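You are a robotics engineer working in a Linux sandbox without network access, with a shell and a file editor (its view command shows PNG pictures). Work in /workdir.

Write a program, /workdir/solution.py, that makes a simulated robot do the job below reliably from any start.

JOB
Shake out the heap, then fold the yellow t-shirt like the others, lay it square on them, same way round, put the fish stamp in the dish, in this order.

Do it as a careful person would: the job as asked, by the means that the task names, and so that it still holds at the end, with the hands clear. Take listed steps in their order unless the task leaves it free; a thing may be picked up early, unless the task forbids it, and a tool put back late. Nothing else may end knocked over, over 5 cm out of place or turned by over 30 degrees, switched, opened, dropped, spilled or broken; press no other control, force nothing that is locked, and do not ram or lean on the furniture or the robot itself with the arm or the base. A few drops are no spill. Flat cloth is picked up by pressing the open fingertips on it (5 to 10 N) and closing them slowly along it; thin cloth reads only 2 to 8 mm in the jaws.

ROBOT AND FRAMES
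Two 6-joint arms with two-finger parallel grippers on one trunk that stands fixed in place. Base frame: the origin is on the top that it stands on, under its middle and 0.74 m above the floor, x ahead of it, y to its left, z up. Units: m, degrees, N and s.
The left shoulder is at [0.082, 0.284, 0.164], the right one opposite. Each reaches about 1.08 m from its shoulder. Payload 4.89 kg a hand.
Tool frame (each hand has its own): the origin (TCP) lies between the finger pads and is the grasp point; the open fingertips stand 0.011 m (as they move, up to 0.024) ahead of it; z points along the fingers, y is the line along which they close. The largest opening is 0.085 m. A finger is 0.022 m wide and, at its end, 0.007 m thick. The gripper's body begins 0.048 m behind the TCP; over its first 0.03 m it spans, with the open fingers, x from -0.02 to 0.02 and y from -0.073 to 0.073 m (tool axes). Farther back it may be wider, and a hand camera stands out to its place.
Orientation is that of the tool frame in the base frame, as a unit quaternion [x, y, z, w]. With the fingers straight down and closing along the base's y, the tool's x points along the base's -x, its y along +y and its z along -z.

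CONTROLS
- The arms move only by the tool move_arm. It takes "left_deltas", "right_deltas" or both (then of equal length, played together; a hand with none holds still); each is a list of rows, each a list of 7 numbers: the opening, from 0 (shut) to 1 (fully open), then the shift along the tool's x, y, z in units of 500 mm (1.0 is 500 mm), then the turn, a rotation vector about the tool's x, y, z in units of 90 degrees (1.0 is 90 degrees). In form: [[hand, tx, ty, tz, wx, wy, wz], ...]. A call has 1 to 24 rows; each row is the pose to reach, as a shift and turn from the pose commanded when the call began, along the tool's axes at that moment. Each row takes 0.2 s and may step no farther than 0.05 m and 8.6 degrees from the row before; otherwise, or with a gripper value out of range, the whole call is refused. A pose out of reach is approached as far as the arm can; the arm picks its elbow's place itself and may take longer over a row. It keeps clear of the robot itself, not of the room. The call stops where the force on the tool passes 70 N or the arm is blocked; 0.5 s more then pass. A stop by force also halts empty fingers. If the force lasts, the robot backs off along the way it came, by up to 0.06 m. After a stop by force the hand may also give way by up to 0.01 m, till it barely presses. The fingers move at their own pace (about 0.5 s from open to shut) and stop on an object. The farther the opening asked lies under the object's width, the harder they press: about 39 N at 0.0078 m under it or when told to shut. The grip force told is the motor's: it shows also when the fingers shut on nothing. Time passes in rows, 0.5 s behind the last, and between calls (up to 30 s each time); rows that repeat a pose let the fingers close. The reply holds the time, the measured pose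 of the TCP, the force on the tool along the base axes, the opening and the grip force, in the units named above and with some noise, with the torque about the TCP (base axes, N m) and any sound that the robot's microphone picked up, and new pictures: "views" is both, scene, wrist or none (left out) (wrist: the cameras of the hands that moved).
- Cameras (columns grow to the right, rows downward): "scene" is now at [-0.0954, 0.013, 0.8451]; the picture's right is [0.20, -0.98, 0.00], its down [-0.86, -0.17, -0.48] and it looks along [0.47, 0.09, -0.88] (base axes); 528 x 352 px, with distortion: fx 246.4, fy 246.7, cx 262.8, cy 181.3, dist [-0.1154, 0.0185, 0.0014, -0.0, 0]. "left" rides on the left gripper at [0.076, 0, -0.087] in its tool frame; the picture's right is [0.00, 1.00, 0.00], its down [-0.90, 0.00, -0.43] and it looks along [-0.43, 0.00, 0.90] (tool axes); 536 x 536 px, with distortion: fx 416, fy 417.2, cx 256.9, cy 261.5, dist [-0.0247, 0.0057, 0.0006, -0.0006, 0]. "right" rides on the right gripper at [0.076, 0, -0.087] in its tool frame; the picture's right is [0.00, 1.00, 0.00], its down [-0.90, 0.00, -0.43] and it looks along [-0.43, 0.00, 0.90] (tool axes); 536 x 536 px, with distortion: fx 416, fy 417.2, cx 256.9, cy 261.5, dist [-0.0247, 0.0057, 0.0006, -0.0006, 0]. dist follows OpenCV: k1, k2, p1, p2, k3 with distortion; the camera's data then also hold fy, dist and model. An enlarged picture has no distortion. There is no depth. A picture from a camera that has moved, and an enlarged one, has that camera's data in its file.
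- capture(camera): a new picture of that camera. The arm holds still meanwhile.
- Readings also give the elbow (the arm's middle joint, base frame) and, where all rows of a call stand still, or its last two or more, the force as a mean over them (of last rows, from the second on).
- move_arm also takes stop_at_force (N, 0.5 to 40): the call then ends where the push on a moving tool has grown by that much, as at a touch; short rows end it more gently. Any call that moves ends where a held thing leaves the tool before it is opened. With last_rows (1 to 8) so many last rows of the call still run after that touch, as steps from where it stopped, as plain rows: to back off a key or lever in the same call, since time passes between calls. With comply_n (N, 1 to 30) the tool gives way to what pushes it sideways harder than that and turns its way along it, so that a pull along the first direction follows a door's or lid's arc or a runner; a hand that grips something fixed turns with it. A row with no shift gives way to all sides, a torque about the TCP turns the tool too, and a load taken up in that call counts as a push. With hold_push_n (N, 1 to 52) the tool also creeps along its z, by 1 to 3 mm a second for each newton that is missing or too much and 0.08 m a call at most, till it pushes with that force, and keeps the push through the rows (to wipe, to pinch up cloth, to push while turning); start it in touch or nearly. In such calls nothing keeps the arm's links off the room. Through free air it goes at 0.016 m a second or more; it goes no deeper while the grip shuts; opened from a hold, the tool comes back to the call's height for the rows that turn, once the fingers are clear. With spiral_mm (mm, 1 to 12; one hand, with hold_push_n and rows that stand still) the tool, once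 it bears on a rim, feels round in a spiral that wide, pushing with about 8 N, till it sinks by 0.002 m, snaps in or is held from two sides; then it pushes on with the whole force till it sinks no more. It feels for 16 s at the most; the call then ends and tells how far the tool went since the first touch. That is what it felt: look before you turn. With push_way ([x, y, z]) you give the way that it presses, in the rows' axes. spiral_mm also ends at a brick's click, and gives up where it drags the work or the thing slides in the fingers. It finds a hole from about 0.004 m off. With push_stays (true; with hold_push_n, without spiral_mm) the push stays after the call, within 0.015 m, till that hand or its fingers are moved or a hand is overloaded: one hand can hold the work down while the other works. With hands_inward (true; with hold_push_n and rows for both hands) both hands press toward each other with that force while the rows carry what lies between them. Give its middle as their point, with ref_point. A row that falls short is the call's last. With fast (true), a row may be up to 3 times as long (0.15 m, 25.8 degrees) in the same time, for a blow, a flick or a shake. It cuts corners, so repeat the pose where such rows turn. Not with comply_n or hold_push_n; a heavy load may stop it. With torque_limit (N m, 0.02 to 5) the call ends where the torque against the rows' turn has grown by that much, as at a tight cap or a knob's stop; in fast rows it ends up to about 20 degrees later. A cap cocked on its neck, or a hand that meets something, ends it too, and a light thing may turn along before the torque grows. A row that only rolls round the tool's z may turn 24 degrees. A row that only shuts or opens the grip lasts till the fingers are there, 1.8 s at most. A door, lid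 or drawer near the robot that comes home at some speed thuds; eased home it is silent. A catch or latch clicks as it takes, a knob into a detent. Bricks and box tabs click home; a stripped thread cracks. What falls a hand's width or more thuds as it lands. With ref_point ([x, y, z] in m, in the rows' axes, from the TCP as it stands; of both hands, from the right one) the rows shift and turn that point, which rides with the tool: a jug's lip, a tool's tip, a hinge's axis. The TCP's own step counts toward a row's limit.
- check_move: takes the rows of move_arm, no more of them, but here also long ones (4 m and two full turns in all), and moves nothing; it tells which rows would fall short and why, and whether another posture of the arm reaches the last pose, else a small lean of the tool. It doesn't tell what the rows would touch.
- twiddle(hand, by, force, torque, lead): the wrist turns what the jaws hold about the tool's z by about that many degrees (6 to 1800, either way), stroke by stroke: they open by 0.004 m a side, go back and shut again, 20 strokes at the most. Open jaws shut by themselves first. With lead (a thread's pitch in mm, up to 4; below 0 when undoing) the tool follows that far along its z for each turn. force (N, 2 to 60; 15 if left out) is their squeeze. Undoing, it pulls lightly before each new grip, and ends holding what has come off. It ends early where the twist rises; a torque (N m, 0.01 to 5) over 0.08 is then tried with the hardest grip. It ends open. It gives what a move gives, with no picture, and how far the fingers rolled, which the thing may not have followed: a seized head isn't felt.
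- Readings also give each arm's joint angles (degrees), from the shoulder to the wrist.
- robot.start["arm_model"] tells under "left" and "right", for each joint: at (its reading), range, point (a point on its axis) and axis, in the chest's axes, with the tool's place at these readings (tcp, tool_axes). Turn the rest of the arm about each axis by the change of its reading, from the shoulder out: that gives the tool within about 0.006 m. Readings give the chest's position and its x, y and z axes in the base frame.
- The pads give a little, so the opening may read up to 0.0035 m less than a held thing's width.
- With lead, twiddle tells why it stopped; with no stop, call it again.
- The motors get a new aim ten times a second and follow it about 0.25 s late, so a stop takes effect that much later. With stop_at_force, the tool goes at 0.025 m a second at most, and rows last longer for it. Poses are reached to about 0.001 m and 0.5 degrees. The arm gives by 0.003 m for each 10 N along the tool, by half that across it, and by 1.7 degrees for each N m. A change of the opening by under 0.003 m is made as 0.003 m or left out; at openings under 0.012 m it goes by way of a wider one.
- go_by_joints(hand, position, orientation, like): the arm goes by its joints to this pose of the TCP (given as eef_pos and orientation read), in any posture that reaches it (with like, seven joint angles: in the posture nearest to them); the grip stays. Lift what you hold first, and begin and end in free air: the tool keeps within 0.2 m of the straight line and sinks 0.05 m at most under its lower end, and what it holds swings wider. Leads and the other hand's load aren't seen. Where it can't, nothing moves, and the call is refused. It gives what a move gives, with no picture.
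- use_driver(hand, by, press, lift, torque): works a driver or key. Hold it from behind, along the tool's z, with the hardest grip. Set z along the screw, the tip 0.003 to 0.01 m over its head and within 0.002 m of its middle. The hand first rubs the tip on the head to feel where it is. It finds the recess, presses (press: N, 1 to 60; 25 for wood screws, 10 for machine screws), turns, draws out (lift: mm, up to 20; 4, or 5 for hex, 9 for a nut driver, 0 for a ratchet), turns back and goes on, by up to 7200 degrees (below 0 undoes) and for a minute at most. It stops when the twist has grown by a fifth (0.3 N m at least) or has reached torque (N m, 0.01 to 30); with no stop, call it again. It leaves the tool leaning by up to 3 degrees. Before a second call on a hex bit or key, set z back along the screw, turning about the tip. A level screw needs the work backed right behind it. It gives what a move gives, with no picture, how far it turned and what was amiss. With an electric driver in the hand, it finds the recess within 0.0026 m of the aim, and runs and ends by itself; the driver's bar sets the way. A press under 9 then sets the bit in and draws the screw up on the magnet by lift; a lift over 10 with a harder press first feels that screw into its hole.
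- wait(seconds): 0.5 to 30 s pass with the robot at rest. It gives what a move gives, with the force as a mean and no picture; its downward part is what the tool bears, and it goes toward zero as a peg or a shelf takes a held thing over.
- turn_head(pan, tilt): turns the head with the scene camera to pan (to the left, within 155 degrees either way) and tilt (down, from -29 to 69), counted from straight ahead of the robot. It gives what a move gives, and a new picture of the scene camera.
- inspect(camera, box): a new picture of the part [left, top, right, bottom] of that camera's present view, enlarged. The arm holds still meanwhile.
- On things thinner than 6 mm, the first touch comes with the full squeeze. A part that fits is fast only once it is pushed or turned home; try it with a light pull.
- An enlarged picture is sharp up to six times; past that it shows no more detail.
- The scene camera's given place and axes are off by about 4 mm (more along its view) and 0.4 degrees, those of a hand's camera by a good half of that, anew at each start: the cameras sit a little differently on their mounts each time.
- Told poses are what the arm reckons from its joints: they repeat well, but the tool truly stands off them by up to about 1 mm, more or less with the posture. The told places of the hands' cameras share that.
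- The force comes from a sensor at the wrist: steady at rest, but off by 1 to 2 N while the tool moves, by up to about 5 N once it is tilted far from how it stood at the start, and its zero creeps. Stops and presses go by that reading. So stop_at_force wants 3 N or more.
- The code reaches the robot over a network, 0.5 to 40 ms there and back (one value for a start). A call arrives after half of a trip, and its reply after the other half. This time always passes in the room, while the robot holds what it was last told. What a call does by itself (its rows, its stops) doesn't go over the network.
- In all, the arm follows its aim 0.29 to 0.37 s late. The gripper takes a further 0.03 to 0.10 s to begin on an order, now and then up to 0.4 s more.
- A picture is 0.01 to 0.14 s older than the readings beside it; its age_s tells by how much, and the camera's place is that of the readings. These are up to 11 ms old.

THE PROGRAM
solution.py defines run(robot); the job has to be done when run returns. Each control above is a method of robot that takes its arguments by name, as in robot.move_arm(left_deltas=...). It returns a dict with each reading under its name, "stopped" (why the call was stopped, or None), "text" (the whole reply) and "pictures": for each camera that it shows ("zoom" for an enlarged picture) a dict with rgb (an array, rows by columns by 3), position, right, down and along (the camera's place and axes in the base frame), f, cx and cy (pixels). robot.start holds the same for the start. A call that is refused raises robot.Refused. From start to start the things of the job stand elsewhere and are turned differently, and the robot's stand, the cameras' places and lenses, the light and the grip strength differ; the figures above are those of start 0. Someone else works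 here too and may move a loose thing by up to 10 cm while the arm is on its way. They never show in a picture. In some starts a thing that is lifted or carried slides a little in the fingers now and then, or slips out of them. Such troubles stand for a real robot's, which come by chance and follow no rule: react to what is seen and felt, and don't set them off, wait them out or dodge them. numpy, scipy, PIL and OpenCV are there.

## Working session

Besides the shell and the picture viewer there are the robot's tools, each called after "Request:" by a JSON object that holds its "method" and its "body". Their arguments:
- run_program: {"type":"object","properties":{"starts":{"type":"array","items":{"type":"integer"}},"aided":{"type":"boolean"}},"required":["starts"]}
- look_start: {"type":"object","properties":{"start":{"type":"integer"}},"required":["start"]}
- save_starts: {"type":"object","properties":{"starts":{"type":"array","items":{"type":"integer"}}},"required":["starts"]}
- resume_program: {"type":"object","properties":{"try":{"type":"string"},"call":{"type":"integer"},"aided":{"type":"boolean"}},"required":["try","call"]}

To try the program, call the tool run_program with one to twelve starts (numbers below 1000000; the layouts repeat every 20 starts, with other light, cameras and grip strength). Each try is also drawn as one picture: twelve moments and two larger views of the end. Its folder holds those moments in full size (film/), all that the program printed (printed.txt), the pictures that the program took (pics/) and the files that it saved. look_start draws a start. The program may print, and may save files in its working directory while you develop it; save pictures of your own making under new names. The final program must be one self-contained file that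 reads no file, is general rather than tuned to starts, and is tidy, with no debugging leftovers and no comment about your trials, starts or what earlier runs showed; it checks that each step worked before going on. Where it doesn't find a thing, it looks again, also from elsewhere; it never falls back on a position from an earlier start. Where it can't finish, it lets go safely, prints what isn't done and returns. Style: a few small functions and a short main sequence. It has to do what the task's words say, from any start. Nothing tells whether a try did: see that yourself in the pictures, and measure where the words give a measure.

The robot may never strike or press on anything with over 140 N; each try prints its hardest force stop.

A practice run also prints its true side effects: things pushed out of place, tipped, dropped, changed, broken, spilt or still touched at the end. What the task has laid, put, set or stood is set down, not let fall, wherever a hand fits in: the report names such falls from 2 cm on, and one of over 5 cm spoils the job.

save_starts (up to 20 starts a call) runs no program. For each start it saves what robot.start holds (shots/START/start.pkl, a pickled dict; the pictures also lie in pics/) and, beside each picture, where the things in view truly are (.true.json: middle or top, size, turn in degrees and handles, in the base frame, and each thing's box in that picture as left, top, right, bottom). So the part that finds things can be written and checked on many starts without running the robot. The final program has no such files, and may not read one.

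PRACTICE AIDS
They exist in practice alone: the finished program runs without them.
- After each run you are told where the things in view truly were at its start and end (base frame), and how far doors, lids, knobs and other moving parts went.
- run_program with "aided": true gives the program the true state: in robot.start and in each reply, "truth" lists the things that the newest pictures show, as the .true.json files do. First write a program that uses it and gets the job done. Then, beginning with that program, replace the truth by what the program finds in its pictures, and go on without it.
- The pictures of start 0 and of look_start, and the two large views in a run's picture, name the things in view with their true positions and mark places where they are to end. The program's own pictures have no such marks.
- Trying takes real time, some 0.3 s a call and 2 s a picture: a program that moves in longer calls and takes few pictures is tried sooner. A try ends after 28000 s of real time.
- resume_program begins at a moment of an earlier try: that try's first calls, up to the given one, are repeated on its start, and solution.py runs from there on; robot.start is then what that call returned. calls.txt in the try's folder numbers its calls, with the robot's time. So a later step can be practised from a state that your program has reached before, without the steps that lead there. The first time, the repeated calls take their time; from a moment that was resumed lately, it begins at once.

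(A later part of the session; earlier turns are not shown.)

View /workdir/pics/m1.png

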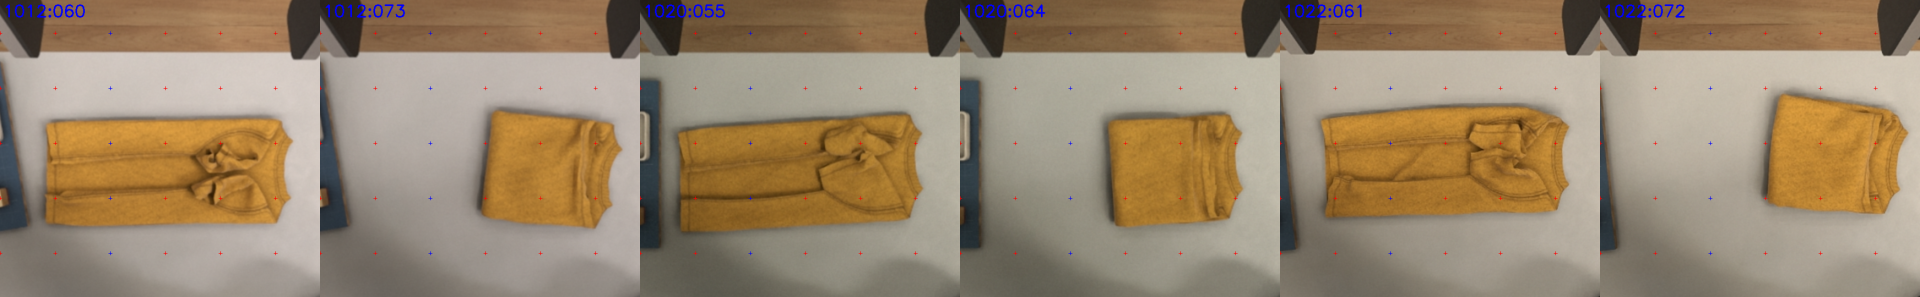

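View /workdir/pics/m.png

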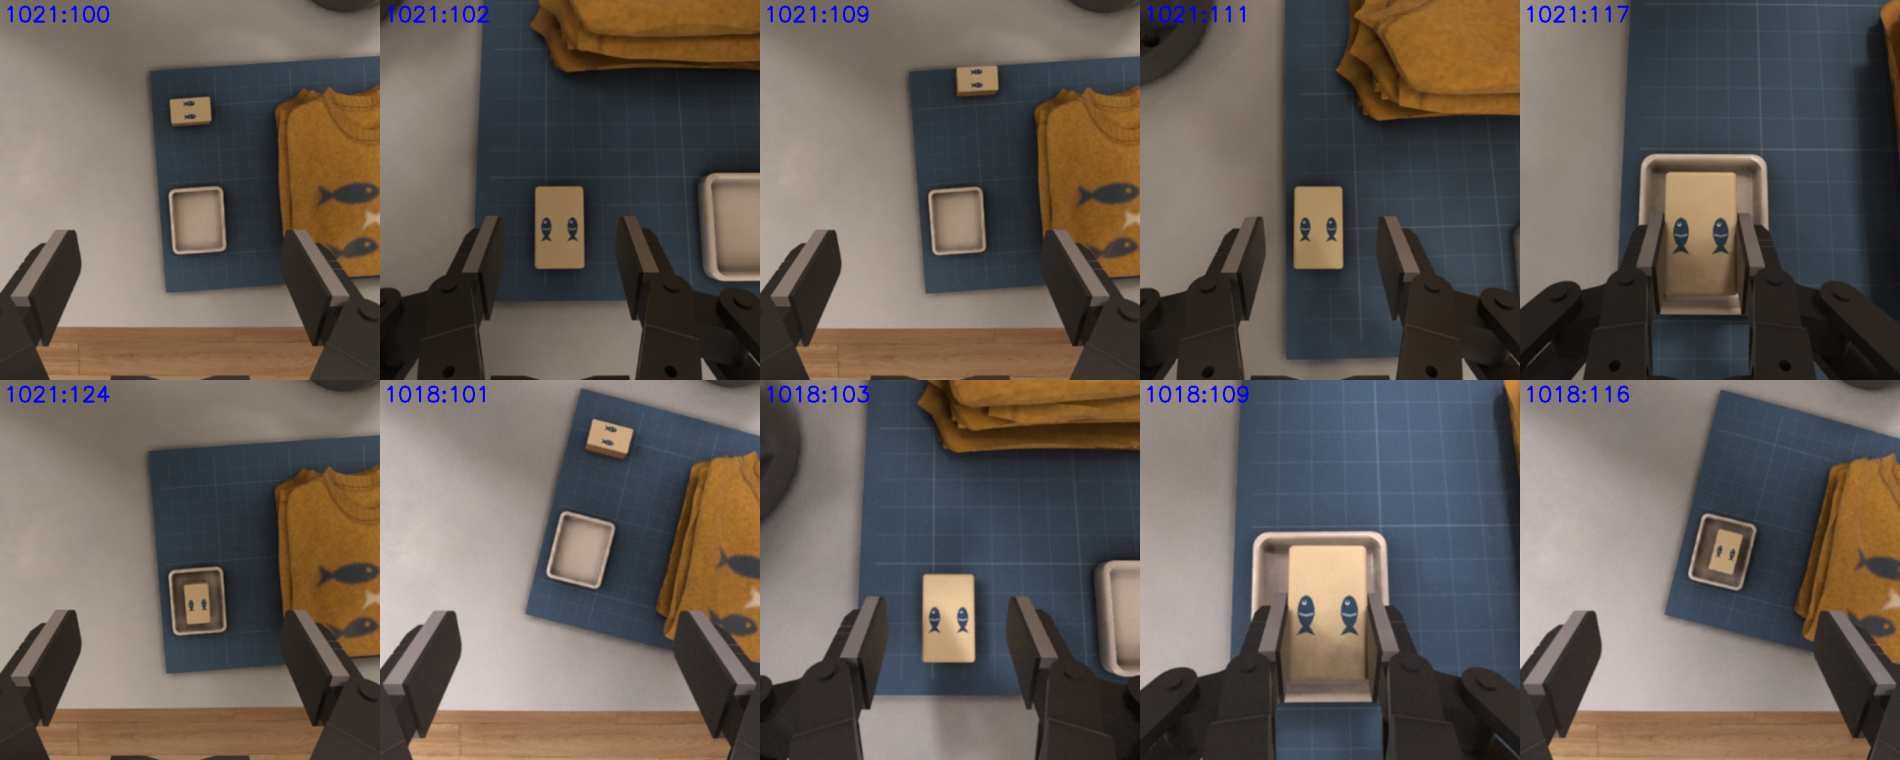

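```bash
cd /workdir && cmp dev/sol_038.py solution.py && echo "identical to the tested version" && python3 -m py_compile solution.py && echo compiles && wc -l solution.py && echo "--- imports" && grep -nE '^\s*(import|from) ' solution.py && echo "--- file access / aids / trial remarks" ; grep -nEi 'open\(|pickle|imwrite|imread|np\.(save|load)|truth|\.true|debug|trial|start [0-9]|run [0-9]' solution.py ; echo "--- prints"; grep -n 'print(' solution.py; echo "--- run 038 printed"; for d in runs/038_*; do echo "$d: $(cat $d/printed.txt 2>/dev/null | tr '\n' '|')"; done
```

```text
identical to the tested version
compiles
661 solution.py
--- imports
2:from collections import namedtuple
3:from contextlib import suppress
4:from itertools import cycle, product
6:import cv2
7:import numpy as np
8:from scipy import ndimage
9:from scipy.spatial.transform import Rotation as Rot
--- file access / aids / trial remarks
--- prints
560:            print(f"Starting the shirt again: {why}.")
643:            print(f"Trying the stamp again: {why}.")
659:        print(f"Stopped because {why}. Not done: {' and '.join(undone)}.")
--- run 038 printed
runs/038_start1012: 
runs/038_start1013: 
runs/038_start1014: 
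runs/038_start1015: 
runs/038_start1016: 
runs/038_start1017: 
runs/038_start1018: 
runs/038_start1019: 
runs/038_start1020: 
runs/038_start1021: Trying the stamp again: the stamp is not in the hand.|
runs/038_start1022: 
runs/038_start1023: 
```

```bash
cd /workdir && tail -n 90 solution.py
```

```text
        box = cv2.boxPoints(cv2.minAreaRect(np.float32(patch)))
        sides = sorted((box[1] - box[0], box[2] - box[1]), key=np.linalg.norm, reverse=True)
        flaw = abs(np.linalg.norm(sides, axis=1) - size).max()
        if flaw < best[0] and len(patch) * CELL ** 2 > 0.5 * np.prod(size):
            best = flaw, (box.mean(0), heading(sides[0]))
    return best[1]


def find_stamp(picture):
    warm = warmth_map(picture, 0.03)
    shirts = ndimage.binary_fill_holes(ndimage.binary_closing(warm > 0.5, iterations=10))
    free = ~ndimage.binary_dilation(shirts, iterations=2)
    masks = (ndimage.binary_closing(warm > level, iterations=2) & free for level in (0.15, 0.1, 0.2, 0.05))
    return next(filter(None, (find_box(mask, (0.05, 0.033)) for mask in masks)), None)


def find_dish(picture):
    return find_box(warmth_map(picture, 0.023) > -0.05, (0.084, 0.069))


def dish_is_at(picture, dish):
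    """Whether the dish still hides the board at that place."""
    board = ndimage.binary_opening(warmth_map(picture, 0.023) < -0.1, iterations=4)
    turn = np.radians(dish[1])
    local = (GRID[board] - dish[0]) @ axes([np.cos(turn), np.sin(turn)]).T
    return (abs(local) > [0.032, 0.025]).any(1).all()


def find_stamp_and_dish(arms):
    for x, y in ((0.37, 0.2), (0.32, 0.14), (0.44, 0.16), (0.37, 0.27)):
        way = {"left": ([x, y, 0.27], attitude(trail=-22), 1)}
        arms.go(way, way)
        picture = arms.picture("left")
        found = find_stamp(picture), find_dish(picture)
        if all(found):
            return found
    raise Failed("the stamp or the dish is not in view")


def move_stamp(arms, stamp, dish, by_ends):
    """Take the stamp by its sides or ends, carry it low and set it in the dish, or back if the dish has gone."""
    width = 0.05 if by_ends else 0.03

    def over(box, z, gap=None):
        turn = (box[1] + 90 * by_ends + 115) % 180 - 115
        return {"left": (np.array([*box[0], z]), attitude(turn, -34), gap and gap / 0.085)}
    arms.go(*[over(stamp, 0.08, width + 0.02)] * 2)
    seen = find_stamp(arms.picture("left"))
    require(seen and np.linalg.norm(seen[0] - stamp[0]) < 0.015, "the stamp has been moved")
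    arms.go(over(seen, 0.08), over(seen, 0.052))
    arms.go(over(seen, 0.019), stop_at_force=5)
    require(not arms.state["stopped"], "the fingers met something beside the stamp")
    arms.go(over(seen, 0.019, 0))
    require(abs(arms.gap("left") - width) < 0.008, "the stamp is not in the hand")
    arms.go(over(seen, 0.048), over(seen, 0.048), over(dish, 0.048), step=0.03)
    goal = dish if dish_is_at(arms.picture("left"), dish) else seen
    arms.go(over(goal, 0.048), step=0.03)
    arms.go(over(goal, 0.016), step=0.003, stop_at_force=4)
    arms.go({"left": (None, None, (width + 0.009) / 0.085)})
    arms.go(over(goal, 0.1))


def put_stamp(arms):
    by_ends = False
    for _ in range(8):
        stamp, dish = find_stamp_and_dish(arms)
        if np.linalg.norm(stamp[0] - dish[0]) < 0.012:
            return
        try:
            move_stamp(arms, stamp, dish, by_ends)
        except Failed as why:
            print(f"Trying the stamp again: {why}.")
            if arms.state["stopped"]:
                by_ends = not by_ends
            wider = min(arms.gap("left") / 0.085 + 0.12, 1)
            arms.go({"left": (None, None, wider)}, {"left": (arms.pose["left"][0] + [0, 0, 0.06], None, None)})
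    raise Failed("the stamp does not stay in the dish")


def run(robot):
    arms = Arms(robot)
    undone = ["folding the shirt onto the pile", "putting the stamp in the dish"]
    try:
        fold_shirt(arms)
        undone.pop(0)
        put_stamp(arms)
    except Failed as why:
        print(f"Stopped because {why}. Not done: {' and '.join(undone)}.")
    with suppress(Failed):
        stand_clear(arms)
```

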